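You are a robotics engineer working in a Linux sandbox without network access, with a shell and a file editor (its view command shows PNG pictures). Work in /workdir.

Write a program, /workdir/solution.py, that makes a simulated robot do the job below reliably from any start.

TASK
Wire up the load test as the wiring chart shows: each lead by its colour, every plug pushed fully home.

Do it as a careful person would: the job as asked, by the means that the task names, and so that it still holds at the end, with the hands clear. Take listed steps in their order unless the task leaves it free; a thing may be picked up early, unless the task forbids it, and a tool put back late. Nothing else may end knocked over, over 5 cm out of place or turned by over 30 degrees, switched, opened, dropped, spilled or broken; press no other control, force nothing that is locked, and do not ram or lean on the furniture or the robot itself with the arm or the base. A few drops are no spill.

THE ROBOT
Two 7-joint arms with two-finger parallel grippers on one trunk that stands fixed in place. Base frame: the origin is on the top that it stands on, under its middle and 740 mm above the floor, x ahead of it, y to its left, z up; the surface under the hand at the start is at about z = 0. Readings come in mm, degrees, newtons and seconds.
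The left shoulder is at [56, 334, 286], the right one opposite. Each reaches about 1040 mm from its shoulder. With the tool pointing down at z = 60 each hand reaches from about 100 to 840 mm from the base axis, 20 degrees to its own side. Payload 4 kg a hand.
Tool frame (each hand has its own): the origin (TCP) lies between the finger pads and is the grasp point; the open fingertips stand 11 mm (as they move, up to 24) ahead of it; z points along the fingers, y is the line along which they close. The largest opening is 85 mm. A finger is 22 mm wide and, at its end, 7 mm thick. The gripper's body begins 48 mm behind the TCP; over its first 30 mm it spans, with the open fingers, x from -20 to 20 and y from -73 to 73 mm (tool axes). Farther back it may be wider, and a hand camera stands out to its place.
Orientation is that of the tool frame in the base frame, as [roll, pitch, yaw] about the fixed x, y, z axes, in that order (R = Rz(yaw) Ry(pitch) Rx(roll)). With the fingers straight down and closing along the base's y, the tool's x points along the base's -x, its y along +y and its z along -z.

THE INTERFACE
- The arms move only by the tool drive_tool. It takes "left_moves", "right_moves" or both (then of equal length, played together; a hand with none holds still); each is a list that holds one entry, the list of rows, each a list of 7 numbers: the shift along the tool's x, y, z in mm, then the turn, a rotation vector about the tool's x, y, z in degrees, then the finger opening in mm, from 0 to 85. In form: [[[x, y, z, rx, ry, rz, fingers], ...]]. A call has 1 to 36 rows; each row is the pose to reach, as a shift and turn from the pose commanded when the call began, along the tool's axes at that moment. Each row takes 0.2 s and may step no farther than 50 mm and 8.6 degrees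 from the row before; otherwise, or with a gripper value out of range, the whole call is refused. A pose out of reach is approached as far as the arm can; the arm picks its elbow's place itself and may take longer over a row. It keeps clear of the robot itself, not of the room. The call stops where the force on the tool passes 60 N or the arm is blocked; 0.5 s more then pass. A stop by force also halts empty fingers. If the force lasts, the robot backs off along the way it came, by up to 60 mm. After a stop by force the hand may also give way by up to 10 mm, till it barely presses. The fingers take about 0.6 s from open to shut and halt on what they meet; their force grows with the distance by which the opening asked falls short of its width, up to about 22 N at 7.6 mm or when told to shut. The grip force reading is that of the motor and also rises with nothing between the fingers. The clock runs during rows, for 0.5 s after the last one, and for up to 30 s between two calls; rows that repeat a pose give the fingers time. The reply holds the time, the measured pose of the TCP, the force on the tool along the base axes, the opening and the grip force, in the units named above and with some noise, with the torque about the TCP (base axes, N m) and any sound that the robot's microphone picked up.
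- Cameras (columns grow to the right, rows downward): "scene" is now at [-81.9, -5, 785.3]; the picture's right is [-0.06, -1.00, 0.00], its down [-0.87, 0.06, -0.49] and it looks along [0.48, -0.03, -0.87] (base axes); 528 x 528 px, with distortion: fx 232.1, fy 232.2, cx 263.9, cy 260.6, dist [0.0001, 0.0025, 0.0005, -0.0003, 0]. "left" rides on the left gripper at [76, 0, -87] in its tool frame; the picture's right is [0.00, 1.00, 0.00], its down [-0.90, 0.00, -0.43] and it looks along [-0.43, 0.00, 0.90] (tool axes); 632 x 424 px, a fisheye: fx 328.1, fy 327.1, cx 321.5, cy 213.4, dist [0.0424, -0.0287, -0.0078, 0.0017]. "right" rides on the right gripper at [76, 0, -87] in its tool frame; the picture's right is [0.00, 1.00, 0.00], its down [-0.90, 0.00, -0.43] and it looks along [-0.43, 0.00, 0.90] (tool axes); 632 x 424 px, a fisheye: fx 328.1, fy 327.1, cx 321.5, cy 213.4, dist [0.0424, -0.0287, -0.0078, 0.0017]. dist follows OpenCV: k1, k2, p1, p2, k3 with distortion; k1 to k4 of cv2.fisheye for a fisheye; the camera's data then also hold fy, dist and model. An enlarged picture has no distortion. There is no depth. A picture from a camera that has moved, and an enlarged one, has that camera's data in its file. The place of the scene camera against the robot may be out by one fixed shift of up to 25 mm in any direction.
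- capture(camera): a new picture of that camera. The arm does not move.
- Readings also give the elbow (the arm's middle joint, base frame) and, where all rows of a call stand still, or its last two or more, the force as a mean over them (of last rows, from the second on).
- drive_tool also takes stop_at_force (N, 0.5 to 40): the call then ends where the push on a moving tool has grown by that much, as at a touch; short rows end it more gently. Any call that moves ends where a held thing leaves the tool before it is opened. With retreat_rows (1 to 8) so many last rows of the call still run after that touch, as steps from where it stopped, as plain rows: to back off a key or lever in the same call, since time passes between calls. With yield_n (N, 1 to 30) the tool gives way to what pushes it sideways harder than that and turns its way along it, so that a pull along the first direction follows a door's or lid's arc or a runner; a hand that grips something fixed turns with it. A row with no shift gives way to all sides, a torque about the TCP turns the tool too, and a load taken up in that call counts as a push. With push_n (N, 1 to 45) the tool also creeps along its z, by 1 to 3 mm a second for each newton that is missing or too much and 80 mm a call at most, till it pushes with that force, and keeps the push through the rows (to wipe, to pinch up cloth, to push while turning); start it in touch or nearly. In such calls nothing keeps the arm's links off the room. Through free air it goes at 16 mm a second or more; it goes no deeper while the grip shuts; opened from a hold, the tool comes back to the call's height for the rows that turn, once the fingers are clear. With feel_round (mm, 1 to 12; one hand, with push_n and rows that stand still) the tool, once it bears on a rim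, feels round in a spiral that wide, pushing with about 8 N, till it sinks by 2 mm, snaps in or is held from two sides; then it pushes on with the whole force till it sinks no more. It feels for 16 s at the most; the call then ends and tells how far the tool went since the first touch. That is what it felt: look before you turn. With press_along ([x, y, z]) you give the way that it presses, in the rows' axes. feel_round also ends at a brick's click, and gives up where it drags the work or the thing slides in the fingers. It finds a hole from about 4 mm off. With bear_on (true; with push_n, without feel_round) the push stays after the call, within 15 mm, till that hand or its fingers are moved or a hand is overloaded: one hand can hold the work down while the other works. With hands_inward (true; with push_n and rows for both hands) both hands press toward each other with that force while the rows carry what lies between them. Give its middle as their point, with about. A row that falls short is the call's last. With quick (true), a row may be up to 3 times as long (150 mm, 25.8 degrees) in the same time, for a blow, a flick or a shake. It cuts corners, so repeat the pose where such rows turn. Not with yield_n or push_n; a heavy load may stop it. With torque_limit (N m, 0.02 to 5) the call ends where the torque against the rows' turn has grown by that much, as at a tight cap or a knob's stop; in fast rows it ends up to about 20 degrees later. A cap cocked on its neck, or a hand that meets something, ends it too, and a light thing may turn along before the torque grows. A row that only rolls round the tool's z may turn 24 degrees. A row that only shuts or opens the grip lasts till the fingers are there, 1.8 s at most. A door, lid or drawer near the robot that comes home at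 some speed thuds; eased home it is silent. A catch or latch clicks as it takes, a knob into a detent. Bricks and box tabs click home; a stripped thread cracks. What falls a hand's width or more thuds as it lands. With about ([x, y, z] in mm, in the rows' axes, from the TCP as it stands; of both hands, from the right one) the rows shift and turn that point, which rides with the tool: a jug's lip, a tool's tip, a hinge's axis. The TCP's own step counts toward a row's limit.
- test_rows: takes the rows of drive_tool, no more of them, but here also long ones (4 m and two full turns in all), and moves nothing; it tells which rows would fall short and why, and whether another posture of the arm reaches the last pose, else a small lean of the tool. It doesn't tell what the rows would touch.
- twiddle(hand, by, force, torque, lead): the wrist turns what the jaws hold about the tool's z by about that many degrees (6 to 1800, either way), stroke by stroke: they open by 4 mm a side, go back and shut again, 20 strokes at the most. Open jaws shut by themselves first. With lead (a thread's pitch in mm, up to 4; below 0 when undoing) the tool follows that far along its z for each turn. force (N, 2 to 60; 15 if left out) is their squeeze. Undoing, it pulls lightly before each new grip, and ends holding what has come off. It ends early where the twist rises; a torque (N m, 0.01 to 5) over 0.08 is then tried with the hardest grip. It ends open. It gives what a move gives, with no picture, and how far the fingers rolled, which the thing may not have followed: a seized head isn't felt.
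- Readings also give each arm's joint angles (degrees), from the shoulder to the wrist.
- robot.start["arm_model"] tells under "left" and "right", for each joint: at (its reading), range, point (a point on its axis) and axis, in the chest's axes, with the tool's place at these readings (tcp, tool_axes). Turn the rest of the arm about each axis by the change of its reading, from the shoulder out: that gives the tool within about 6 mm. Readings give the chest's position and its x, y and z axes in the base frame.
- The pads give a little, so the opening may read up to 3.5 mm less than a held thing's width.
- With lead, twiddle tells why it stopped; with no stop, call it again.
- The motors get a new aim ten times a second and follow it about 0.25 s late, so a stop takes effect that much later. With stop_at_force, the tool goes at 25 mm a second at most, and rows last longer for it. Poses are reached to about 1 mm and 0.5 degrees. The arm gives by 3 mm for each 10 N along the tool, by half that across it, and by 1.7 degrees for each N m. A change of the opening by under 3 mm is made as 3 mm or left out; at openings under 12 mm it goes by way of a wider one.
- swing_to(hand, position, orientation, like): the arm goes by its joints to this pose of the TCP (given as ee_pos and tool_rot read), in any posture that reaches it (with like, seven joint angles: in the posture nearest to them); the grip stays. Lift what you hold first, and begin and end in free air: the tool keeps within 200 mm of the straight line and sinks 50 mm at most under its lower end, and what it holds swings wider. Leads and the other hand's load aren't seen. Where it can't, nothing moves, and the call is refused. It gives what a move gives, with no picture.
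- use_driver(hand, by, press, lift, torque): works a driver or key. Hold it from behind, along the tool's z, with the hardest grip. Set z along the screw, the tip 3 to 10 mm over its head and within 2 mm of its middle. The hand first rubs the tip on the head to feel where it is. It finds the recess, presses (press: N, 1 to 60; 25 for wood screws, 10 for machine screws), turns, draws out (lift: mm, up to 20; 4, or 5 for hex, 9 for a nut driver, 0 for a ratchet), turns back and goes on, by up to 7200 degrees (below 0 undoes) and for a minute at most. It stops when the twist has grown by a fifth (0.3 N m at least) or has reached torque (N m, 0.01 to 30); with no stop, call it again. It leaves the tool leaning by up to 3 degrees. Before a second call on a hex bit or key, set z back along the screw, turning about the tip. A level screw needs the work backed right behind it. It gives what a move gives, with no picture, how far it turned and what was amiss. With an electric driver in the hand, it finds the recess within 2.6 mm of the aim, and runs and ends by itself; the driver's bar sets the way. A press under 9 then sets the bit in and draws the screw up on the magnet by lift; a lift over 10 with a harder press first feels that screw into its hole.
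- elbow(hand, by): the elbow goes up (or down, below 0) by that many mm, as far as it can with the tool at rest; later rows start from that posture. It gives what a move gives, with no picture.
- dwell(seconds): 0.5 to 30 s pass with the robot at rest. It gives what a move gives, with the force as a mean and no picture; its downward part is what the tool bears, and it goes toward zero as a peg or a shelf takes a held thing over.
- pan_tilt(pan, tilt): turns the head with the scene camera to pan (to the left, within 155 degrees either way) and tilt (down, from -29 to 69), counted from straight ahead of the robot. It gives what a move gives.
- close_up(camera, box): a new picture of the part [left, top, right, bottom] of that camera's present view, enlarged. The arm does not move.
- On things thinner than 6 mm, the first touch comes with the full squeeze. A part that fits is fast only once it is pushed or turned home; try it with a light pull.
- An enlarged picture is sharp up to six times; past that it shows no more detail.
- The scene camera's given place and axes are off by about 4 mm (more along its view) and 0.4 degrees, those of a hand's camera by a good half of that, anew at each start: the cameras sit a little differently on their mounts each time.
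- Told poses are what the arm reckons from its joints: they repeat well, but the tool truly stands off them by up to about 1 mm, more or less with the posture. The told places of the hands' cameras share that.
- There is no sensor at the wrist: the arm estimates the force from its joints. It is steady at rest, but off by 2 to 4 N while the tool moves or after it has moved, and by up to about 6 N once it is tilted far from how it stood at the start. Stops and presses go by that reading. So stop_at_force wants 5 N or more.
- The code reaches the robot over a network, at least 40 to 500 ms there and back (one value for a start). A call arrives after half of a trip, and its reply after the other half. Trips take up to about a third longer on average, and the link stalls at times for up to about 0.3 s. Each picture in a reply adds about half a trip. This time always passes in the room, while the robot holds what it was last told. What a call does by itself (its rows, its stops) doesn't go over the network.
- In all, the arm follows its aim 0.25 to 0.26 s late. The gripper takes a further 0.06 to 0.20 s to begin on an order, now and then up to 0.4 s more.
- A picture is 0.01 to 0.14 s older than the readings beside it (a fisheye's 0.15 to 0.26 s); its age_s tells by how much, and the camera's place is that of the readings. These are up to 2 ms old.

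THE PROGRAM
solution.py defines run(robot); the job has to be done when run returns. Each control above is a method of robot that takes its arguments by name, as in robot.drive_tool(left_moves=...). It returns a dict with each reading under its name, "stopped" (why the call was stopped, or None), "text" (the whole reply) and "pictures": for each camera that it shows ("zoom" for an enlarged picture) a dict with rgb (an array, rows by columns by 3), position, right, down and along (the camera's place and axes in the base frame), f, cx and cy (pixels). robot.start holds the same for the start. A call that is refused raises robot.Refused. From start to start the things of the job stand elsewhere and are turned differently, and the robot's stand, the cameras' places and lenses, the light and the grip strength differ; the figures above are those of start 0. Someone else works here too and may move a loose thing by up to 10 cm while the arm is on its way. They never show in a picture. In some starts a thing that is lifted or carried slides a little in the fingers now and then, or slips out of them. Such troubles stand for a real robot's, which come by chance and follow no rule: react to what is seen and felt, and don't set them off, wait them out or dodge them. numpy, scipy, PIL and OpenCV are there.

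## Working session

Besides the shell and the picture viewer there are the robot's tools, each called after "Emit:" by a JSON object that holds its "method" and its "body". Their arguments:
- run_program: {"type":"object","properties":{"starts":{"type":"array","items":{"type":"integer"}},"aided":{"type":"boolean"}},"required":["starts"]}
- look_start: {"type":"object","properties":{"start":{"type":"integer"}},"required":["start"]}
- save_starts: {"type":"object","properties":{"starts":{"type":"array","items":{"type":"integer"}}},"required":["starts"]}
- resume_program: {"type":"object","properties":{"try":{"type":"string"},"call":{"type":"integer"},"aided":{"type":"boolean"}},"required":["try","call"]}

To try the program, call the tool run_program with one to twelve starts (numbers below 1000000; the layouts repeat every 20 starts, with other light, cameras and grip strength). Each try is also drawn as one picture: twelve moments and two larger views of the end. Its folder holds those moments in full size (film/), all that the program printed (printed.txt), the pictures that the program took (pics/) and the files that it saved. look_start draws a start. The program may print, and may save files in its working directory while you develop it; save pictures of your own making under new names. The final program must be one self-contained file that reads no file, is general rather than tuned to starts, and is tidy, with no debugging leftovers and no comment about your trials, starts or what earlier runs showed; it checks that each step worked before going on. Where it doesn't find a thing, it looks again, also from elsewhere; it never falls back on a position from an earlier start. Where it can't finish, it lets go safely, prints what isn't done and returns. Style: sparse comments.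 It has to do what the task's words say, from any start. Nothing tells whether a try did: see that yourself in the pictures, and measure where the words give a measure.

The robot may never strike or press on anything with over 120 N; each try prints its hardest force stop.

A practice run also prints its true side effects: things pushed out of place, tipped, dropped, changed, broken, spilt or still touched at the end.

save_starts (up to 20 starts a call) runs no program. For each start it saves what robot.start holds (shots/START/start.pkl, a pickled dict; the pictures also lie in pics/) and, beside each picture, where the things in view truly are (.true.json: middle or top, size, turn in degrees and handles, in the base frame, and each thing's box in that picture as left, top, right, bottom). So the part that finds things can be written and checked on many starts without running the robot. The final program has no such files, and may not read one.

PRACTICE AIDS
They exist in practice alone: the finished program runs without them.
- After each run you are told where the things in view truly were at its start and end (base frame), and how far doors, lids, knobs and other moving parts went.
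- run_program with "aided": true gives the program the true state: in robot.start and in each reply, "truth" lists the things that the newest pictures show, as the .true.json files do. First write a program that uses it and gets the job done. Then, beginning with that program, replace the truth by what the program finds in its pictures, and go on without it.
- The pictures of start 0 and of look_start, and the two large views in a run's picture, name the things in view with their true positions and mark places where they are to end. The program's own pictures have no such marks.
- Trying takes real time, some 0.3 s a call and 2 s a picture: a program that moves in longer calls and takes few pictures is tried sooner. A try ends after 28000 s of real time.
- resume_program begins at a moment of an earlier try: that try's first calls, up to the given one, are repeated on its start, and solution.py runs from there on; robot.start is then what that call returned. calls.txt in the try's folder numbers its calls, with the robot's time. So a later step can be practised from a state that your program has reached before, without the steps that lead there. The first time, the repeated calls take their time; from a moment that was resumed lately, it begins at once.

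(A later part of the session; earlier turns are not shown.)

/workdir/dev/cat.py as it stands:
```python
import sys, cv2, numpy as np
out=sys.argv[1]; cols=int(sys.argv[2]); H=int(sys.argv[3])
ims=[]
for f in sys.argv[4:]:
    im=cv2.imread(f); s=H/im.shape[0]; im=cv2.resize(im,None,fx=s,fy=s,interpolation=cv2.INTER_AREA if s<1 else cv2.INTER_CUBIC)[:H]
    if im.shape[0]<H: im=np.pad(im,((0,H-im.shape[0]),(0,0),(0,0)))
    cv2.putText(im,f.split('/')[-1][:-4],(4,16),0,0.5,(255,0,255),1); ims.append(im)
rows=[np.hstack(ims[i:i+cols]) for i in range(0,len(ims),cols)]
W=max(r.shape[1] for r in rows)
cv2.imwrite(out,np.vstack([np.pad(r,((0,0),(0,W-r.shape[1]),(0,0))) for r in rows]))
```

Emit:
{"method": "run_program", "body": {"starts": [20,21,22,23,24,25,26,27,28,29,30,31], "aided": true}}

```text
start 20: the program ran to its end; ended at 6 s after 12 calls; force stops 0; side effects: none; picture: runs/005_start20/film.png
truly, at the start (base frame, mm): red test lead middle [301.0, 82.0, 3.0]; red plug middle [312.0, 297.0, 6.0], turned 144.0 degrees; red plug middle [299.0, -133.0, 6.0], turned -93.0 degrees; black test lead middle [175.0, 86.0, 3.0]; black plug middle [143.0, 297.0, 6.0], turned -158.0 degrees; black plug middle [229.0, -122.0, 6.0], turned -49.0 degrees; yellow test lead middle [161.0, -71.0, 2.0]; yellow plug middle [119.0, 139.0, 6.0], turned -148.0 degrees; yellow plug middle [207.0, -279.0, 6.0], turned -84.0 degrees; green test lead middle [310.0, 12.0, 2.0]; green plug middle [326.0, 226.0, 6.0], turned 62.0 degrees; green plug middle [292.0, -201.0, 6.0], turned -161.0 degrees; blue test lead middle [207.0, 27.0, 3.0]; blue plug middle [264.0, 233.0, 6.0], turned 45.0 degrees; blue plug middle [143.0, -178.0, 6.0], turned -108.0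 degrees; bench supply middle [423.0, 285.0, 58.0], turned -90.0 degrees
truly, at the end (base frame, mm): red test lead middle [301.0, 82.0, 3.0]; red plug middle [312.0, 297.0, 6.0], turned 144.0 degrees; red plug middle [299.0, -133.0, 6.0], turned -93.0 degrees; black test lead middle [175.0, 86.0, 3.0]; black plug middle [143.0, 297.0, 6.0], turned -158.0 degrees; black plug middle [229.0, -122.0, 6.0], turned -49.0 degrees; yellow test lead middle [161.0, -71.0, 2.0]; yellow plug middle [119.0, 139.0, 6.0], turned -148.0 degrees; yellow plug middle [207.0, -279.0, 6.0], turned -84.0 degrees; green test lead middle [310.0, 12.0, 2.0]; green plug middle [326.0, 226.0, 6.0], turned 62.0 degrees; green plug middle [292.0, -201.0, 6.0], turned -161.0 degrees; blue test lead middle [207.0, 27.0, 3.0]; blue plug middle [264.0, 233.0, 6.0], turned 45.0 degrees; blue plug middle [143.0, -178.0, 6.0], turned -108.0 degrees
1.7 [1] both left want [330 170 230] at [329.5, 169.9, 229.9] [-179.9, 9.8, -179.9] F [0.2, 0.1, 0.8] gap 85.1 0.0 q [-5.6, 2.6, -42.7, 121.2, 10.1, 49.4, 136.9] None []
[74.0, 338.0, 706.0]
1.7 [1] both right want [ 330 -120  230] at [329.4, -120.0, 230.3] [-180.0, 10.2, -179.8] F [4.2, -2.2, -0.4] gap 85.1 0.1 q [3.7, 8.3, -44.9, 116.7, 17.1, 51.7, 122.3] None []
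[116.2, -333.9, 703.1]
5.3 [9] both left want [465.9 355.5 542.9] at [465.6, 354.7, 543.4] [180.0, 40.1, 169.8] F [0.1, -0.5, -1.4] gap 85.1 0.1 q [59.4, -22.9, 41.7, 87.6, 19.0, 69.3, 175.5] None []
[-15.1, 471.0, 675.0]
5.3 [9] both right want [ 465.9 -355.5  542.9] at [466.2, -356.6, 542.0] [179.9, 39.7, -170.4] F [2.8, -3.4, 1.3] gap 85.1 0.0 q [59.4, -22.6, 42.2, 87.4, 18.8, 69.5, 175.5] None []
[-14.0, -469.1, 676.1]

start 21: the program ran to its end; ended at 9 s after 12 calls; force stops 0; side effects: none; picture: runs/005_start21/film.png
truly, at the start (base frame, mm): red test lead middle [336.0, 74.0, 2.0]; red plug middle [338.0, 289.0, 6.0], turned 75.0 degrees; red plug middle [333.0, -141.0, 6.0], turned 49.0 degrees; black test lead middle [245.0, 101.0, 2.0]; black plug middle [262.0, 315.0, 6.0], turned 119.0 degrees; black plug middle [232.0, -114.0, 6.0], turned 64.0 degrees; yellow test lead middle [165.0, 15.0, 2.0]; yellow plug middle [148.0, 229.0, 6.0], turned 144.0 degrees; yellow plug middle [183.0, -199.0, 6.0], turned 122.0 degrees; green test lead middle [302.0, 3.0, 3.0]; green plug middle [315.0, 217.0, 6.0], turned 77.0 degrees; green plug middle [298.0, -211.0, 6.0], turned 85.0 degrees; blue test lead middle [301.0, -82.0, 2.0]; blue plug middle [259.0, 128.0, 6.0], turned -94.0 degrees; blue plug middle [337.0, -294.0, 6.0], turned -41.0 degrees; bench supply middle [423.0, 285.0, 58.0], turned -90.0 degrees
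truly, at the end (base frame, mm): red test lead middle [336.0, 74.0, 2.0]; red plug middle [338.0, 289.0, 6.0], turned 75.0 degrees; red plug middle [333.0, -141.0, 6.0], turned 49.0 degrees; black test lead middle [245.0, 101.0, 2.0]; black plug middle [262.0, 315.0, 6.0], turned 119.0 degrees; black plug middle [232.0, -114.0, 6.0], turned 64.0 degrees; yellow test lead middle [165.0, 15.0, 2.0]; yellow plug middle [148.0, 229.0, 6.0], turned 144.0 degrees; yellow plug middle [183.0, -199.0, 6.0], turned 122.0 degrees; green test lead middle [302.0, 3.0, 3.0]; green plug middle [315.0, 217.0, 6.0], turned 77.0 degrees; green plug middle [298.0, -211.0, 6.0], turned 85.0 degrees; blue test lead middle [301.0, -82.0, 2.0]; blue plug middle [259.0, 128.0, 6.0], turned -94.0 degrees; blue plug middle [337.0, -294.0, 6.0], turned -41.0 degrees
1.9 [1] both left want [330 170 230] at [329.9, 170.4, 229.2] [179.8, 10.2, -179.9] F [-2.5, 0.1, -0.7] gap 85.2 0.0 q [5.6, 1.9, -31.3, 121.7, 9.6, 49.0, 137.2] None []
[70.9, 334.8, 705.9]
1.9 [1] both right want [ 330 -120  230] at [329.9, -120.0, 229.8] [179.9, 9.9, -179.9] F [0.4, -0.9, 1.5] gap 85.2 0.1 q [-1.8, 9.6, -51.4, 116.5, 19.0, 52.3, 120.3] None []
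[125.0, -340.2, 701.2]
6.5 [11] both left want [465.9 355.5 542.9] at [467.6, 356.5, 543.0] [-179.7, 39.9, 170.1] F [-1.5, 1.0, 0.6] gap 85.2 0.1 q [60.7, -23.0, 42.8, 87.2, 19.2, 69.6, 175.4] None []
[-11.9, 473.0, 675.2]
6.5 [11] both right want [ 465.9 -355.5  542.9] at [465.4, -355.2, 544.0] [-179.9, 39.9, -170.3] F [-0.3, -0.2, 0.7] gap 85.2 0.0 q [59.1, -22.7, 41.5, 87.4, 19.1, 69.6, 175.1] None []
[-15.0, -468.9, 676.0]

start 22: the program ran to its end; ended at 14 s after 12 calls; force stops 0; side effects: none; picture: runs/005_start22/film.png
truly, at the start (base frame, mm): red test lead middle [289.0, 17.0, 2.0]; red plug middle [287.0, 232.0, 6.0], turned 76.0 degrees; red plug middle [290.0, -198.0, 6.0], turned 49.0 degrees; black test lead middle [198.0, 123.0, 2.0]; black plug middle [180.0, 337.0, 6.0], turned 130.0 degrees; black plug middle [216.0, -91.0, 6.0], turned 79.0 degrees; yellow test lead middle [151.0, 50.0, 2.0]; yellow plug middle [152.0, 265.0, 6.0], turned 139.0 degrees; yellow plug middle [149.0, -165.0, 6.0], turned 117.0 degrees; green test lead middle [326.0, -34.0, 2.0]; green plug middle [324.0, 181.0, 6.0], turned 51.0 degrees; green plug middle [330.0, -249.0, 6.0], turned 91.0 degrees; blue test lead middle [250.0, -61.0, 2.0]; blue plug middle [250.0, 154.0, 6.0], turned 114.0 degrees; blue plug middle [248.0, -276.0, 6.0], turned 55.0 degrees; bench supply middle [401.0, 288.0, 58.0], turned -89.0 degrees
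truly, at the end (base frame, mm): red test lead middle [289.0, 17.0, 2.0]; red plug middle [287.0, 232.0, 6.0], turned 76.0 degrees; red plug middle [290.0, -198.0, 6.0], turned 49.0 degrees; black test lead middle [198.0, 123.0, 2.0]; black plug middle [180.0, 337.0, 6.0], turned 130.0 degrees; black plug middle [216.0, -91.0, 6.0], turned 79.0 degrees; yellow test lead middle [151.0, 50.0, 2.0]; yellow plug middle [152.0, 265.0, 6.0], turned 139.0 degrees; yellow plug middle [149.0, -165.0, 6.0], turned 117.0 degrees; green test lead middle [326.0, -34.0, 2.0]; green plug middle [324.0, 181.0, 6.0], turned 51.0 degrees; green plug middle [330.0, -249.0, 6.0], turned 91.0 degrees; blue test lead middle [250.0, -61.0, 2.0]; blue plug middle [250.0, 154.0, 6.0], turned 114.0 degrees; blue plug middle [248.0, -276.0, 6.0], turned 55.0 degrees
2.3 [2] both left want [330 170 230] at [329.7, 170.4, 229.6] [180.0, 10.1, -179.8] F [-0.5, -1.4, -0.9] gap 85.1 0.1 q [-37.5, 19.7, -90.2, 120.9, 33.5, 57.2, 110.0] None []
[160.9, 421.9, 684.1]
2.3 [2] both right want [ 330 -120  230] at [330.0, -120.1, 230.0] [-179.9, 10.1, 180.0] F [0.7, -1.4, 0.1] gap 85.1 0.0 q [13.3, 7.0, -33.8, 116.9, 14.5, 51.2, 124.9] None []
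[108.0, -325.1, 704.0]
9.0 [12] both left want [465.9 355.5 542.9] at [467.6, 354.7, 542.5] [-179.8, 39.9, 169.8] F [-0.9, -1.4, -1.1] gap 85.1 0.0 q [-77.0, 40.2, -136.8, 85.3, 55.1, 89.1, 147.8] None []
[104.0, 595.1, 610.1]
9.0 [12] both right want [ 465.9 -355.5  542.9] at [466.9, -356.2, 541.6] [179.5, 40.0, -170.4] F [-1.8, -2.2, 0.0] gap 85.1 0.0 q [59.9, -23.0, 42.4, 87.7, 19.0, 69.1, 175.2] None []
[-14.0, -472.9, 675.0]

start 23: the program ran to its end; ended at 7 s after 12 calls; force stops 0; side effects: none; picture: runs/005_start23/film.png
truly, at the start (base frame, mm): red test lead middle [260.0, 103.0, 2.0]; red plug middle [250.0, 318.0, 6.0], turned 78.0 degrees; red plug middle [270.0, -112.0, 6.0], turned 54.0 degrees; black test lead middle [197.0, 101.0, 2.0]; black plug middle [180.0, 315.0, 6.0], turned 129.0 degrees; black plug middle [213.0, -114.0, 6.0], turned 78.0 degrees; yellow test lead middle [172.0, 7.0, 2.0]; yellow plug middle [157.0, 222.0, 6.0], turned 144.0 degrees; yellow plug middle [188.0, -207.0, 6.0], turned 122.0 degrees; green test lead middle [315.0, 8.0, 2.0]; green plug middle [305.0, 223.0, 6.0], turned 75.0 degrees; green plug middle [327.0, -206.0, 6.0], turned 94.0 degrees; blue test lead middle [290.0, -70.0, 2.0]; blue plug middle [299.0, 145.0, 6.0], turned 93.0 degrees; blue plug middle [301.0, -285.0, 6.0], turned 73.0 degrees; bench supply middle [423.0, 285.0, 58.0], turned -90.0 degrees
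truly, at the end (base frame, mm): red test lead middle [260.0, 103.0, 2.0]; red plug middle [250.0, 318.0, 6.0], turned 78.0 degrees; red plug middle [270.0, -112.0, 6.0], turned 54.0 degrees; black test lead middle [197.0, 101.0, 2.0]; black plug middle [180.0, 315.0, 6.0], turned 129.0 degrees; black plug middle [213.0, -114.0, 6.0], turned 78.0 degrees; yellow test lead middle [172.0, 7.0, 2.0]; yellow plug middle [157.0, 222.0, 6.0], turned 144.0 degrees; yellow plug middle [188.0, -207.0, 6.0], turned 122.0 degrees; green test lead middle [315.0, 8.0, 2.0]; green plug middle [305.0, 223.0, 6.0], turned 75.0 degrees; green plug middle [327.0, -206.0, 6.0], turned 94.0 degrees; blue test lead middle [290.0, -70.0, 2.0]; blue plug middle [299.0, 145.0, 6.0], turned 93.0 degrees; blue plug middle [301.0, -285.0, 6.0], turned 73.0 degrees
1.7 [1] both left want [330 170 230] at [330.1, 170.2, 230.4] [-179.9, 10.1, 179.7] F [-0.2, -0.4, -0.2] gap 85.2 0.1 q [-5.0, 2.2, -41.9, 121.4, 9.8, 49.1, 137.6] None []
[71.1, 337.9, 706.0]
1.7 [1] both right want [ 330 -120  230] at [329.6, -120.3, 229.9] [179.9, 10.0, -180.0] F [0.5, -0.3, -0.1] gap 85.2 0.0 q [20.4, 6.2, -25.6, 117.1, 12.6, 50.9, 126.8] None []
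[101.8, -321.0, 704.0]
5.6 [10] both left want [465.9 355.5 542.9] at [466.0, 356.0, 542.3] [-179.9, 39.7, 170.2] F [0.9, -1.1, 1.4] gap 85.2 0.0 q [59.0, -22.5, 41.9, 87.4, 18.6, 69.4, 175.7] None []
[-15.0, 467.9, 676.1]
5.6 [10] both right want [ 465.9 -355.5  542.9] at [466.4, -355.0, 543.6] [179.9, 40.0, -170.2] F [1.6, 0.7, -1.4] gap 85.2 0.1 q [59.4, -22.7, 41.7, 87.4, 19.1, 69.3, 175.1] None []
[-14.9, -470.1, 676.0]

start 24: the program ran to its end; ended at 7 s after 12 calls; force stops 0; side effects: none; picture: runs/005_start24/film.png
truly, at the start (base frame, mm): red test lead middle [304.0, 104.0, 3.0]; red plug middle [283.0, 318.0, 6.0], turned 58.0 degrees; red plug middle [347.0, -106.0, 6.0], turned -56.0 degrees; black test lead middle [208.0, 91.0, 2.0]; black plug middle [209.0, 306.0, 6.0], turned 110.0 degrees; black plug middle [202.0, -124.0, 6.0], turned 86.0 degrees; yellow test lead middle [177.0, -30.0, 2.0]; yellow plug middle [166.0, 184.0, 6.0], turned 119.0 degrees; yellow plug middle [168.0, -245.0, 6.0], turned 93.0 degrees; green test lead middle [320.0, 12.0, 2.0]; green plug middle [335.0, 225.0, 6.0], turned 36.0 degrees; green plug middle [301.0, -201.0, 6.0], turned 141.0 degrees; blue test lead middle [257.0, -90.0, 2.0]; blue plug middle [273.0, 124.0, 6.0], turned 107.0 degrees; blue plug middle [240.0, -304.0, 6.0], turned 50.0 degrees; bench supply middle [423.0, 285.0, 58.0], turned -90.0 degrees
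truly, at the end (base frame, mm): red test lead middle [304.0, 104.0, 3.0]; red plug middle [283.0, 318.0, 6.0], turned 58.0 degrees; red plug middle [347.0, -106.0, 6.0], turned -56.0 degrees; black test lead middle [208.0, 91.0, 2.0]; black plug middle [209.0, 306.0, 6.0], turned 110.0 degrees; black plug middle [202.0, -124.0, 6.0], turned 86.0 degrees; yellow test lead middle [177.0, -30.0, 2.0]; yellow plug middle [166.0, 184.0, 6.0], turned 119.0 degrees; yellow plug middle [168.0, -245.0, 6.0], turned 93.0 degrees; green test lead middle [320.0, 12.0, 2.0]; green plug middle [335.0, 225.0, 6.0], turned 36.0 degrees; green plug middle [301.0, -201.0, 6.0], turned 141.0 degrees; blue test lead middle [257.0, -90.0, 2.0]; blue plug middle [273.0, 124.0, 6.0], turned 107.0 degrees; blue plug middle [240.0, -304.0, 6.0], turned 50.0 degrees
1.9 [1] both left want [330 170 230] at [329.8, 170.0, 229.6] [-179.9, 9.9, 179.8] F [-0.7, 1.5, 1.0] gap 85.2 0.0 q [-26.6, 5.3, -65.7, 121.0, 14.4, 49.8, 132.8] None []
[85.0, 352.9, 704.8]
1.9 [1] both right want [ 330 -120  230] at [329.5, -119.9, 230.3] [-179.9, 9.7, -179.8] F [1.6, -1.1, 0.6] gap 85.2 0.2 q [15.9, 6.8, -30.6, 116.7, 13.5, 51.4, 126.2] None []
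[107.1, -322.8, 704.0]
5.9 [10] both left want [465.9 355.5 542.9] at [465.2, 355.7, 543.7] [-180.0, 39.9, 170.3] F [-1.3, -1.2, 3.5] gap 85.2 0.0 q [58.8, -22.6, 41.4, 87.4, 18.8, 69.5, 175.3] None []
[-15.9, 469.0, 676.0]
5.9 [10] both right want [ 465.9 -355.5  542.9] at [463.9, -356.6, 542.6] [179.7, 40.5, -170.4] F [1.0, -1.1, -0.8] gap 85.2 0.1 q [58.3, -23.4, 40.8, 88.4, 19.1, 68.6, 175.1] None []
[-19.9, -472.2, 674.0]

start 25: the program ran to its end; ended at 8 s after 12 calls; force stops 0; side effects: none; picture: runs/005_start25/film.png
truly, at the start (base frame, mm): red test lead middle [260.0, 137.0, 2.0]; red plug middle [240.0, 351.0, 6.0], turned 79.0 degrees; red plug middle [280.0, -77.0, 6.0], turned 54.0 degrees; black test lead middle [195.0, 97.0, 3.0]; black plug middle [205.0, 308.0, 6.0], turned 176.0 degrees; black plug middle [171.0, -110.0, 6.0], turned -100.0 degrees; yellow test lead middle [193.0, -89.0, 2.0]; yellow plug middle [168.0, 124.0, 6.0], turned 114.0 degrees; yellow plug middle [215.0, -302.0, 6.0], turned 127.0 degrees; green test lead middle [314.0, 59.0, 2.0]; green plug middle [312.0, 274.0, 6.0], turned 51.0 degrees; green plug middle [318.0, -156.0, 6.0], turned 91.0 degrees; blue test lead middle [207.0, -26.0, 3.0]; blue plug middle [248.0, 185.0, 6.0], turned 167.0 degrees; blue plug middle [168.0, -237.0, 6.0], turned 31.0 degrees; bench supply middle [423.0, 285.0, 58.0], turned -90.0 degrees
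truly, at the end (base frame, mm): red test lead middle [260.0, 137.0, 2.0]; red plug middle [240.0, 351.0, 6.0], turned 79.0 degrees; red plug middle [280.0, -77.0, 6.0], turned 54.0 degrees; black test lead middle [195.0, 97.0, 3.0]; black plug middle [205.0, 308.0, 6.0], turned 176.0 degrees; black plug middle [171.0, -110.0, 6.0], turned -100.0 degrees; yellow test lead middle [193.0, -89.0, 2.0]; yellow plug middle [168.0, 124.0, 6.0], turned 114.0 degrees; yellow plug middle [215.0, -302.0, 6.0], turned 127.0 degrees; green test lead middle [314.0, 59.0, 2.0]; green plug middle [312.0, 274.0, 6.0], turned 51.0 degrees; green plug middle [318.0, -156.0, 6.0], turned 91.0 degrees; blue test lead middle [207.0, -26.0, 3.0]; blue plug middle [248.0, 185.0, 6.0], turned 167.0 degrees; blue plug middle [168.0, -237.0, 6.0], turned 31.0 degrees
1.8 [1] both left want [330 170 230] at [329.8, 170.1, 229.8] [-179.9, 10.0, 179.8] F [-0.8, -0.5, 0.5] gap 85.1 0.1 q [-37.2, 12.2, -82.6, 120.9, 24.2, 52.6, 121.6] None []
[119.0, 388.9, 698.0]
1.8 [1] both right want [ 330 -120  230] at [329.8, -120.7, 229.8] [179.7, 9.9, 179.7] F [2.6, 0.7, -0.8] gap 85.1 0.0 q [7.2, 7.6, -40.3, 116.9, 15.5, 51.3, 123.8] None []
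[111.9, -330.2, 702.9]
6.1 [13] both left want [465.9 355.5 542.9] at [465.5, 355.7, 543.8] [179.8, 39.8, 170.1] F [0.5, -3.5, 1.4] gap 85.1 0.1 q [-79.8, 38.5, -136.0, 85.2, 52.9, 87.4, 149.2] None []
[90.0, 587.2, 618.0]
6.1 [13] both right want [ 465.9 -355.5  542.9] at [466.7, -353.2, 543.7] [-179.9, 40.0, -169.8] F [1.8, 1.4, 0.6] gap 85.1 0.1 q [59.5, -22.6, 41.7, 87.4, 19.0, 69.3, 175.3] None []
[-14.0, -470.0, 676.0]

start 26: the program ran to its end; ended at 11 s after 12 calls; force stops 0; side effects: none; picture: runs/005_start26/film.png
truly, at the start (base frame, mm): red test lead middle [291.0, 73.0, 2.0]; red plug middle [287.0, 288.0, 6.0], turned 88.0 degrees; red plug middle [297.0, -142.0, 6.0], turned 80.0 degrees; black test lead middle [254.0, -54.0, 2.0]; black plug middle [222.0, 158.0, 6.0], turned 119.0 degrees; black plug middle [285.0, -267.0, 6.0], turned 88.0 degrees; yellow test lead middle [156.0, 42.0, 2.0]; yellow plug middle [195.0, 254.0, 6.0], turned 129.0 degrees; yellow plug middle [118.0, -169.0, 6.0], turned 107.0 degrees; green test lead middle [326.0, -50.0, 2.0]; green plug middle [331.0, 164.0, 6.0], turned 49.0 degrees; green plug middle [322.0, -265.0, 6.0], turned 89.0 degrees; blue test lead middle [281.0, -144.0, 2.0]; blue plug middle [242.0, 68.0, 6.0], turned 111.0 degrees; blue plug middle [326.0, -354.0, 6.0], turned 94.0 degrees; bench supply middle [423.0, 235.0, 58.0], turned -90.0 degrees
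truly, at the end (base frame, mm): red test lead middle [291.0, 73.0, 2.0]; red plug middle [287.0, 288.0, 6.0], turned 88.0 degrees; red plug middle [297.0, -142.0, 6.0], turned 80.0 degrees; black test lead middle [254.0, -54.0, 2.0]; black plug middle [222.0, 158.0, 6.0], turned 119.0 degrees; black plug middle [285.0, -267.0, 6.0], turned 88.0 degrees; yellow test lead middle [156.0, 42.0, 2.0]; yellow plug middle [195.0, 254.0, 6.0], turned 129.0 degrees; yellow plug middle [118.0, -169.0, 6.0], turned 107.0 degrees; green test lead middle [326.0, -50.0, 2.0]; green plug middle [331.0, 164.0, 6.0], turned 49.0 degrees; green plug middle [322.0, -265.0, 6.0], turned 89.0 degrees; blue test lead middle [281.0, -144.0, 2.0]; blue plug middle [242.0, 68.0, 6.0], turned 111.0 degrees; blue plug middle [326.0, -354.0, 6.0], turned 94.0 degrees
2.2 [1] both left want [330 170 230] at [329.9, 170.4, 229.7] [-179.8, 9.9, -179.9] F [1.6, -0.1, -0.1] gap 85.2 0.1 q [0.9, 2.0, -35.7, 121.5, 9.2, 49.1, 137.8] None []
[71.0, 336.2, 706.0]
2.2 [1] both right want [ 330 -120  230] at [329.6, -119.8, 230.4] [179.9, 9.9, 179.8] F [-0.1, 0.3, 0.1] gap 85.2 0.1 q [-17.3, 18.5, -75.5, 116.1, 31.4, 57.5, 106.4] None []
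[178.9, -378.1, 687.0]
7.7 [12] both left want [465.9 355.5 542.9] at [462.8, 350.6, 537.1] [179.6, 39.4, 169.8] F [1.8, -1.7, 0.3] gap 85.2 0.0 q [57.4, -22.2, 40.3, 88.6, 18.2, 68.9, 175.5] stopped in row 11 (right hand): the arm was blocked (upper arm on something outside); the commanded pose is now the measured one ['the right upper arm leant on something, up to 70 N', 'hardest press of base, trunk or arm so far: 69 N', 'stops so far: 1', 'stopped in row 11 (right hand): the arm was blocked (upper arm on something outside); the commanded pose is now the measured one']
[-18.0, 464.0, 677.0]
7.7 [12] both right want [ 465.9 -355.5  542.9] at [461.3, -341.5, 538.9] [-178.4, 39.0, -168.9] F [0.9, -1.2, 2.7] gap 85.2 0.6 q [-77.4, 38.0, -136.6, 86.3, 54.0, 88.7, 146.7] stopped in row 11 (right hand): the arm was blocked (upper arm on something outside); the commanded pose is now the measured one ['the right upper arm leant on something, up to 70 N', 'hardest press of base, trunk or arm so far: 69 N', 'stops so far: 1', 'stopped in row 11 (right hand): the arm was blocked (upper arm on something outside); the commanded pose is now the measured one']
[99.9, -583.0, 620.1]

start 27: the program ran to its end; ended at 7 s after 12 calls; force stops 0; side effects: none; picture: runs/005_start27/film.png
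truly, at the start (base frame, mm): red test lead middle [286.0, 23.0, 2.0]; red plug middle [274.0, 237.0, 6.0], turned 79.0 degrees; red plug middle [298.0, -192.0, 6.0], turned 52.0 degrees; black test lead middle [175.0, -21.0, 2.0]; black plug middle [143.0, 191.0, 6.0], turned 114.0 degrees; black plug middle [206.0, -234.0, 6.0], turned 73.0 degrees; yellow test lead middle [237.0, -210.0, 4.0]; yellow plug middle [198.0, -9.0, 6.0], turned -99.0 degrees; yellow plug middle [296.0, -410.0, 6.0], turned 3.0 degrees; green test lead middle [327.0, -118.0, 2.0]; green plug middle [315.0, 96.0, 6.0], turned 53.0 degrees; green plug middle [340.0, -333.0, 6.0], turned 93.0 degrees; blue test lead middle [244.0, -140.0, 2.0]; blue plug middle [252.0, 75.0, 6.0], turned 106.0 degrees; blue plug middle [234.0, -355.0, 6.0], turned 60.0 degrees; dummy load middle [423.0, -335.0, 55.0], turned -90.0 degrees
truly, at the end (base frame, mm): red test lead middle [286.0, 23.0, 2.0]; red plug middle [274.0, 237.0, 6.0], turned 79.0 degrees; red plug middle [298.0, -192.0, 6.0], turned 52.0 degrees; black test lead middle [175.0, -21.0, 2.0]; black plug middle [143.0, 191.0, 6.0], turned 114.0 degrees; black plug middle [206.0, -234.0, 6.0], turned 73.0 degrees; yellow test lead middle [237.0, -210.0, 4.0]; yellow plug middle [198.0, -9.0, 6.0], turned -99.0 degrees; yellow plug middle [296.0, -410.0, 6.0], turned 3.0 degrees; green test lead middle [327.0, -118.0, 2.0]; green plug middle [315.0, 96.0, 6.0], turned 53.0 degrees; green plug middle [340.0, -333.0, 6.0], turned 93.0 degrees; blue test lead middle [244.0, -140.0, 2.0]; blue plug middle [252.0, 75.0, 6.0], turned 106.0 degrees; blue plug middle [234.0, -355.0, 6.0], turned 60.0 degrees
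3.1 [2] both left want [330 170 230] at [329.8, 170.0, 230.0] [-179.7, 10.0, -179.8] F [0.9, 0.3, 0.1] gap 85.1 0.0 q [10.0, 1.5, -26.4, 121.7, 8.4, 49.0, 138.4] None []
[69.2, 335.0, 707.0]
3.1 [2] both right want [ 330 -120  230] at [329.8, -120.0, 230.2] [179.9, 10.0, 179.8] F [0.1, -0.1, -0.8] gap 85.1 0.1 q [111.1, 39.8, 107.3, 119.4, -40.8, 68.1, -169.0] None []
[-25.8, -69.1, 605.1]
6.3 [12] both left want [465.9 355.5 542.9] at [466.3, 353.3, 543.5] [179.9, 39.8, 169.8] F [0.5, -1.2, -1.9] gap 85.1 0.0 q [59.6, -22.5, 41.9, 87.2, 18.9, 69.6, 175.5] None []
[-14.0, 469.0, 675.9]
6.3 [12] both right want [ 465.9 -355.5  542.9] at [466.8, -355.1, 543.2] [-180.0, 39.8, -169.5] F [-0.7, 1.5, -0.7] gap 85.1 0.0 q [115.9, 15.6, 153.4, 87.0, -35.7, 78.6, -134.6] None []
[24.8, -218.0, 689.8]

start 28: the program ran to its end; ended at 9 s after 12 calls; force stops 0; side effects: none; picture: runs/005_start28/film.png
truly, at the start (base frame, mm): red test lead middle [235.0, 158.0, 3.0]; red plug middle [223.0, 373.0, 6.0], turned 60.0 degrees; red plug middle [244.0, -57.0, 6.0], turned -81.0 degrees; black test lead middle [126.0, 115.0, 3.0]; black plug middle [125.0, 330.0, 6.0], turned 154.0 degrees; black plug middle [140.0, -99.0, 6.0], turned -54.0 degrees; yellow test lead middle [121.0, -25.0, 2.0]; yellow plug middle [145.0, 188.0, 6.0], turned 133.0 degrees; yellow plug middle [93.0, -238.0, 6.0], turned -162.0 degrees; green test lead middle [268.0, -1.0, 2.0]; green plug middle [259.0, 213.0, 6.0], turned 66.0 degrees; green plug middle [281.0, -216.0, 6.0], turned 94.0 degrees; blue test lead middle [239.0, 80.0, 2.0]; blue plug middle [258.0, 292.0, 6.0], turned -69.0 degrees; blue plug middle [223.0, -134.0, 6.0], turned -67.0 degrees;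 bench ammeter middle [373.0, -27.0, 50.0], turned -90.0 degrees
truly, at the end (base frame, mm): red test lead middle [235.0, 158.0, 3.0]; red plug middle [223.0, 373.0, 6.0], turned 60.0 degrees; red plug middle [244.0, -57.0, 6.0], turned -81.0 degrees; black test lead middle [126.0, 115.0, 3.0]; black plug middle [125.0, 330.0, 6.0], turned 154.0 degrees; black plug middle [140.0, -99.0, 6.0], turned -54.0 degrees; yellow test lead middle [121.0, -25.0, 2.0]; yellow plug middle [145.0, 188.0, 6.0], turned 133.0 degrees; yellow plug middle [93.0, -238.0, 6.0], turned -162.0 degrees; green test lead middle [268.0, -1.0, 2.0]; green plug middle [259.0, 213.0, 6.0], turned 66.0 degrees; green plug middle [281.0, -216.0, 6.0], turned 94.0 degrees; blue test lead middle [239.0, 80.0, 2.0]; blue plug middle [258.0, 292.0, 6.0], turned -69.0 degrees; blue plug middle [223.0, -134.0, 6.0], turned -67.0 degrees
3.9 [2] both left want [330 170 230] at [329.7, 169.9, 229.8] [179.9, 10.0, -179.8] F [1.4, -0.7, 0.5] gap 85.2 0.0 q [110.7, 35.6, 111.8, 123.9, -37.1, 64.4, -163.2] None []
[-14.9, 91.0, 624.9]
3.9 [2] both right want [ 330 -120  230] at [329.1, -119.4, 230.2] [179.9, 9.8, 179.9] F [-0.6, 1.0, -0.1] gap 85.2 0.1 q [42.2, 5.2, -1.8, 117.5, 9.0, 50.6, 130.6] None []
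[92.0, -309.1, 705.2]
7.5 [10] both left want [465.9 355.5 542.9] at [466.7, 355.4, 542.9] [-179.8, 39.8, 169.8] F [2.8, -0.2, -2.6] gap 85.2 0.1 q [117.9, 15.2, 154.5, 87.1, -34.9, 78.0, -135.4] None ['the right upper arm leant on something, up to 7 N']
[22.8, 221.9, 691.1]
7.5 [10] both right want [ 465.9 -355.5  542.9] at [465.7, -355.0, 544.0] [-179.7, 40.0, -169.8] F [1.3, -0.5, -0.8] gap 85.2 0.0 q [61.6, -23.6, 42.0, 87.4, 21.0, 70.0, 173.7] None ['the right upper arm leant on something, up to 7 N']
[-12.0, -477.9, 673.0]

start 29: the program ran to its end; ended at 7 s after 12 calls; force stops 0; side effects: none; picture: runs/005_start29/film.png
truly, at the start (base frame, mm): red test lead middle [251.0, 77.0, 2.0]; red plug middle [256.0, 292.0, 6.0], turned 74.0 degrees; red plug middle [245.0, -138.0, 6.0], turned 48.0 degrees; black test lead middle [147.0, 28.0, 2.0]; black plug middle [143.0, 242.0, 6.0], turned -159.0 degrees; black plug middle [152.0, -187.0, 6.0], turned 44.0 degrees; yellow test lead middle [136.0, 50.0, 3.0]; yellow plug middle [184.0, 257.0, 6.0], turned 154.0 degrees; yellow plug middle [107.0, -157.0, 6.0], turned -146.0 degrees; green test lead middle [271.0, -68.0, 2.0]; green plug middle [273.0, 147.0, 6.0], turned 49.0 degrees; green plug middle [269.0, -283.0, 6.0], turned 90.0 degrees; blue test lead middle [189.0, -79.0, 2.0]; blue plug middle [191.0, 136.0, 6.0], turned 161.0 degrees; blue plug middle [186.0, -294.0, 6.0], turned 33.0 degrees; bench supply middle [373.0, 235.0, 58.0], turned -90.0 degrees
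truly, at the end (base frame, mm): red test lead middle [251.0, 77.0, 2.0]; red plug middle [256.0, 292.0, 6.0], turned 74.0 degrees; red plug middle [245.0, -138.0, 6.0], turned 48.0 degrees; black test lead middle [147.0, 28.0, 2.0]; black plug middle [143.0, 242.0, 6.0], turned -159.0 degrees; black plug middle [152.0, -187.0, 6.0], turned 44.0 degrees; yellow test lead middle [136.0, 50.0, 3.0]; yellow plug middle [184.0, 257.0, 6.0], turned 154.0 degrees; yellow plug middle [107.0, -157.0, 6.0], turned -146.0 degrees; green test lead middle [271.0, -68.0, 2.0]; green plug middle [273.0, 147.0, 6.0], turned 49.0 degrees; green plug middle [269.0, -283.0, 6.0], turned 90.0 degrees; blue test lead middle [189.0, -79.0, 2.0]; blue plug middle [191.0, 136.0, 6.0], turned 161.0 degrees; blue plug middle [186.0, -294.0, 6.0], turned 33.0 degrees; dummy load middle [354.0, -288.0, 55.0], turned -87.0 degrees
2.0 [1] both left want [330 170 230] at [330.3, 170.6, 230.4] [179.8, 10.1, -179.8] F [1.2, 0.3, -0.3] gap 85.1 0.1 q [-14.6, 3.4, -52.6, 121.0, 12.0, 49.7, 134.9] None []
[76.9, 342.8, 706.0]
2.0 [1] both right want [ 330 -120  230] at [329.8, -119.7, 229.8] [180.0, 9.9, -180.0] F [-0.2, -0.5, -2.3] gap 85.1 0.0 q [-19.0, 23.2, -81.8, 116.0, 36.9, 60.9, 100.2] None []
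[207.9, -392.0, 675.3]
5.7 [10] both left want [465.9 355.5 542.9] at [439.6, 318.8, 479.2] [-178.8, 34.0, 172.7] F [0.3, 0.4, 2.6] gap 85.1 0.0 q [40.4, -18.2, 28.4, 97.2, 10.1, 64.8, 175.6] stopped in row 10 (right hand): the arm was blocked (upper arm on something outside); the commanded pose is now the measured one ['the right upper arm leant on something, up to 32 N', 'stops so far: 1', 'stopped in row 10 (right hand): the arm was blocked (upper arm on something outside); the commanded pose is now the measured one']
[-33.9, 418.0, 687.0]
5.7 [10] both right want [ 465.9 -355.5  542.9] at [437.2, -306.0, 478.9] [179.6, 33.9, -172.0] F [0.0, -1.0, -1.8] gap 85.1 0.1 q [-72.9, 38.9, -135.9, 95.6, 53.4, 88.7, 134.0] stopped in row 10 (right hand): the arm was blocked (upper arm on something outside); the commanded pose is now the measured one ['the right upper arm leant on something, up to 32 N', 'stops so far: 1', 'stopped in row 10 (right hand): the arm was blocked (upper arm on something outside); the commanded pose is now the measured one']
[121.0, -584.0, 616.0]

start 30: the program ran to its end; ended at 7 s after 12 calls; force stops 0; side effects: none; picture: runs/005_start30/film.png
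truly, at the start (base frame, mm): red test lead middle [287.0, 81.0, 2.0]; red plug middle [303.0, 295.0, 6.0], turned 71.0 degrees; red plug middle [272.0, -133.0, 6.0], turned 45.0 degrees; black test lead middle [214.0, 83.0, 2.0]; black plug middle [261.0, 293.0, 6.0], turned 104.0 degrees; black plug middle [167.0, -127.0, 6.0], turned 65.0 degrees; yellow test lead middle [156.0, -19.0, 2.0]; yellow plug middle [173.0, 195.0, 6.0], turned 136.0 degrees; yellow plug middle [139.0, -233.0, 6.0], turned 114.0 degrees; green test lead middle [324.0, -45.0, 2.0]; green plug middle [318.0, 169.0, 6.0], turned 52.0 degrees; green plug middle [332.0, -260.0, 6.0], turned 92.0 degrees; blue test lead middle [235.0, -19.0, 2.0]; blue plug middle [256.0, 194.0, 6.0], turned 78.0 degrees; blue plug middle [230.0, -234.0, 6.0], turned 68.0 degrees; bench ammeter middle [423.0, -77.0, 50.0], turned -90.0 degrees
truly, at the end (base frame, mm): red test lead middle [287.0, 81.0, 2.0]; red plug middle [303.0, 295.0, 6.0], turned 71.0 degrees; red plug middle [272.0, -133.0, 6.0], turned 45.0 degrees; black test lead middle [214.0, 83.0, 2.0]; black plug middle [261.0, 293.0, 6.0], turned 104.0 degrees; black plug middle [167.0, -127.0, 6.0], turned 65.0 degrees; yellow test lead middle [156.0, -19.0, 2.0]; yellow plug middle [173.0, 195.0, 6.0], turned 136.0 degrees; yellow plug middle [139.0, -233.0, 6.0], turned 114.0 degrees; green test lead middle [324.0, -45.0, 2.0]; green plug middle [318.0, 169.0, 6.0], turned 52.0 degrees; green plug middle [332.0, -260.0, 6.0], turned 92.0 degrees; blue test lead middle [235.0, -19.0, 2.0]; blue plug middle [256.0, 194.0, 6.0], turned 78.0 degrees; blue plug middle [230.0, -234.0, 6.0], turned 68.0 degrees
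1.6 [1] both left want [330 170 230] at [329.8, 170.2, 229.9] [179.8, 10.0, -180.0] F [-1.0, -0.2, -0.4] gap 85.1 0.1 q [133.3, -18.9, 81.5, 123.8, 32.2, 57.0, 111.4] None []
[157.1, 416.9, 686.1]
1.6 [1] both right want [ 330 -120  230] at [329.6, -120.2, 229.8] [-179.9, 10.0, -179.8] F [-0.7, 0.2, -0.3] gap 85.1 0.0 q [7.2, 7.9, -40.8, 116.7, 16.1, 51.6, 123.4] None []
[113.9, -330.0, 703.1]
5.8 [10] both left want [465.9 355.5 542.9] at [467.0, 356.6, 542.0] [-179.8, 39.9, 169.8] F [-1.0, 1.9, 2.5] gap 85.1 0.1 q [100.2, -41.7, 38.5, 87.4, 54.9, 91.3, 146.4] None []
[116.0, 600.9, 603.1]
5.8 [10] both right want [ 465.9 -355.5  542.9] at [465.5, -356.8, 541.8] [179.8, 39.9, -170.4] F [1.2, 0.6, -2.3] gap 85.1 0.0 q [59.0, -22.8, 41.8, 87.7, 18.9, 69.2, 175.3] None []
[-16.1, -470.0, 675.1]

start 31: the program ran to its end; ended at 9 s after 12 calls; force stops 0; side effects: none; picture: runs/005_start31/film.png
truly, at the start (base frame, mm): red test lead middle [243.0, 134.0, 2.0]; red plug middle [210.0, 342.0, 6.0], turned 14.0 degrees; red plug middle [289.0, -69.0, 6.0], turned 11.0 degrees; black test lead middle [180.0, 55.0, 2.0]; black plug middle [142.0, 266.0, 6.0], turned 123.0 degrees; black plug middle [218.0, -157.0, 6.0], turned 56.0 degrees; yellow test lead middle [193.0, -86.0, 3.0]; yellow plug middle [208.0, 127.0, 6.0], turned -105.0 degrees; yellow plug middle [206.0, -300.0, 6.0], turned 106.0 degrees; green test lead middle [314.0, -27.0, 2.0]; green plug middle [340.0, 186.0, 6.0], turned 42.0 degrees; green plug middle [290.0, -241.0, 6.0], turned 82.0 degrees; blue test lead middle [273.0, 15.0, 3.0]; blue plug middle [258.0, 225.0, 6.0], turned 145.0 degrees; blue plug middle [256.0, -198.0, 6.0], turned 154.0 degrees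; bench ammeter middle [423.0, -77.0, 50.0], turned -90.0 degrees
truly, at the end (base frame, mm): red test lead middle [243.0, 134.0, 2.0]; red plug middle [210.0, 342.0, 6.0], turned 14.0 degrees; red plug middle [289.0, -69.0, 6.0], turned 11.0 degrees; black test lead middle [180.0, 55.0, 2.0]; black plug middle [142.0, 266.0, 6.0], turned 123.0 degrees; black plug middle [218.0, -157.0, 6.0], turned 56.0 degrees; yellow test lead middle [193.0, -86.0, 3.0]; yellow plug middle [208.0, 127.0, 6.0], turned -105.0 degrees; yellow plug middle [206.0, -300.0, 6.0], turned 106.0 degrees; green test lead middle [314.0, -27.0, 2.0]; green plug middle [340.0, 186.0, 6.0], turned 42.0 degrees; green plug middle [290.0, -241.0, 6.0], turned 82.0 degrees; blue test lead middle [273.0, 15.0, 3.0]; blue plug middle [258.0, 225.0, 6.0], turned 145.0 degrees; blue plug middle [256.0, -198.0, 6.0], turned 154.0 degrees
1.7 [1] both left want [330 170 230] at [329.7, 170.0, 230.7] [-179.8, 9.8, 180.0] F [0.7, 1.7, 2.4] gap 85.2 0.2 q [134.8, -23.1, 79.5, 123.8, 36.1, 59.8, 106.5] None []
[180.1, 435.2, 675.1]
1.7 [1] both right want [ 330 -120  230] at [329.5, -120.3, 230.6] [180.0, 10.0, 179.9] F [1.1, 1.2, -0.4] gap 85.2 0.1 q [9.0, 7.5, -38.5, 116.7, 15.4, 51.6, 123.9] None []
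[111.9, -329.2, 703.0]
6.5 [10] both left want [465.9 355.5 542.9] at [464.9, 355.1, 543.6] [179.8, 40.3, 170.0] F [-0.9, -2.7, 0.9] gap 85.2 0.0 q [102.5, -42.6, 36.9, 87.8, 57.4, 93.7, 144.0] None []
[128.0, 604.0, 598.0]
6.5 [10] both right want [ 465.9 -355.5  542.9] at [467.3, -355.8, 542.1] [179.9, 39.7, -169.9] F [0.7, 1.3, 0.5] gap 85.2 0.1 q [60.2, -22.7, 42.7, 87.2, 18.9, 69.6, 175.7] None []
[-12.1, -471.1, 676.1]
```

```bash
cd /workdir; ls runs; ls runs/*start20/pics; cut -c1-250 runs/*start20/printed.txt
```

```text
002_start1
003_start0
004_start0
005_start20
005_start21
005_start22
005_start23
005_start24
005_start25
005_start26
005_start27
005_start28
005_start29
005_start30
005_start31
000_left.json
000_left.png
000_right.json
000_right.png
000_scene.json
000_scene.png
002_left.json
002_left.png
003_zoom.json
003_zoom.png
004_right.json
004_right.png
005_zoom.json
005_zoom.png
008_zoom.json
008_zoom.png
009_zoom.json
009_zoom.png
010_scene.json
010_scene.png
011_zoom.json
011_zoom.png
012_zoom.json
012_zoom.png
013_zoom.json
013_zoom.png
1.7 [1] both left want [330 170 230] at [329.5, 169.9, 229.9] [-179.9, 9.8, -179.9] F [0.2, 0.1, 0.8] gap 85.1 0.0 q [-5.6, 2.6, -42.7, 121.2, 10.1, 49.4, 136.9] None []
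[74.0, 338.0, 706.0]
1.7 [1] both right want [ 330 -120  230] at [329.4, -120.0, 230.3] [-180.0, 10.2, -179.8] F [4.2, -2.2, -0.4] gap 85.1 0.1 q [3.7, 8.3, -44.9, 116.7, 17.1, 51.7, 122.3] None []
[116.2, -333.9, 703.1]
5.3 [9] both left want [465.9 355.5 542.9] at [465.6, 354.7, 543.4] [180.0, 40.1, 169.8] F [0.1, -0.5, -1.4] gap 85.1 0.1 q [59.4, -22.9, 41.7, 87.6, 19.0, 69.3, 175.5] None []
[-15.1, 471.0, 675.0]
5.3 [9] both right want [ 465.9 -355.5  542.9] at [466.2, -356.6, 542.0] [179.9, 39.7, -170.4] F [2.8, -3.4, 1.3] gap 85.1 0.0 q [59.4, -22.6, 42.2, 87.4, 18.8, 69.5, 175.5] None []
[-14.0, -469.1, 676.1]
```

```bash
cd /workdir; P=runs/005_start25/pics; Q=runs/005_start27/pics; python3 dev/cat.py dev/v.png 4 480 $P/003_zoom.png $P/005_zoom.png $P/008_zoom.png $P/013_zoom.png $P/011_zoom.png $P/012_zoom.png $Q/011_zoom.png $Q/012_zoom.png
```

```text
(no output)
```

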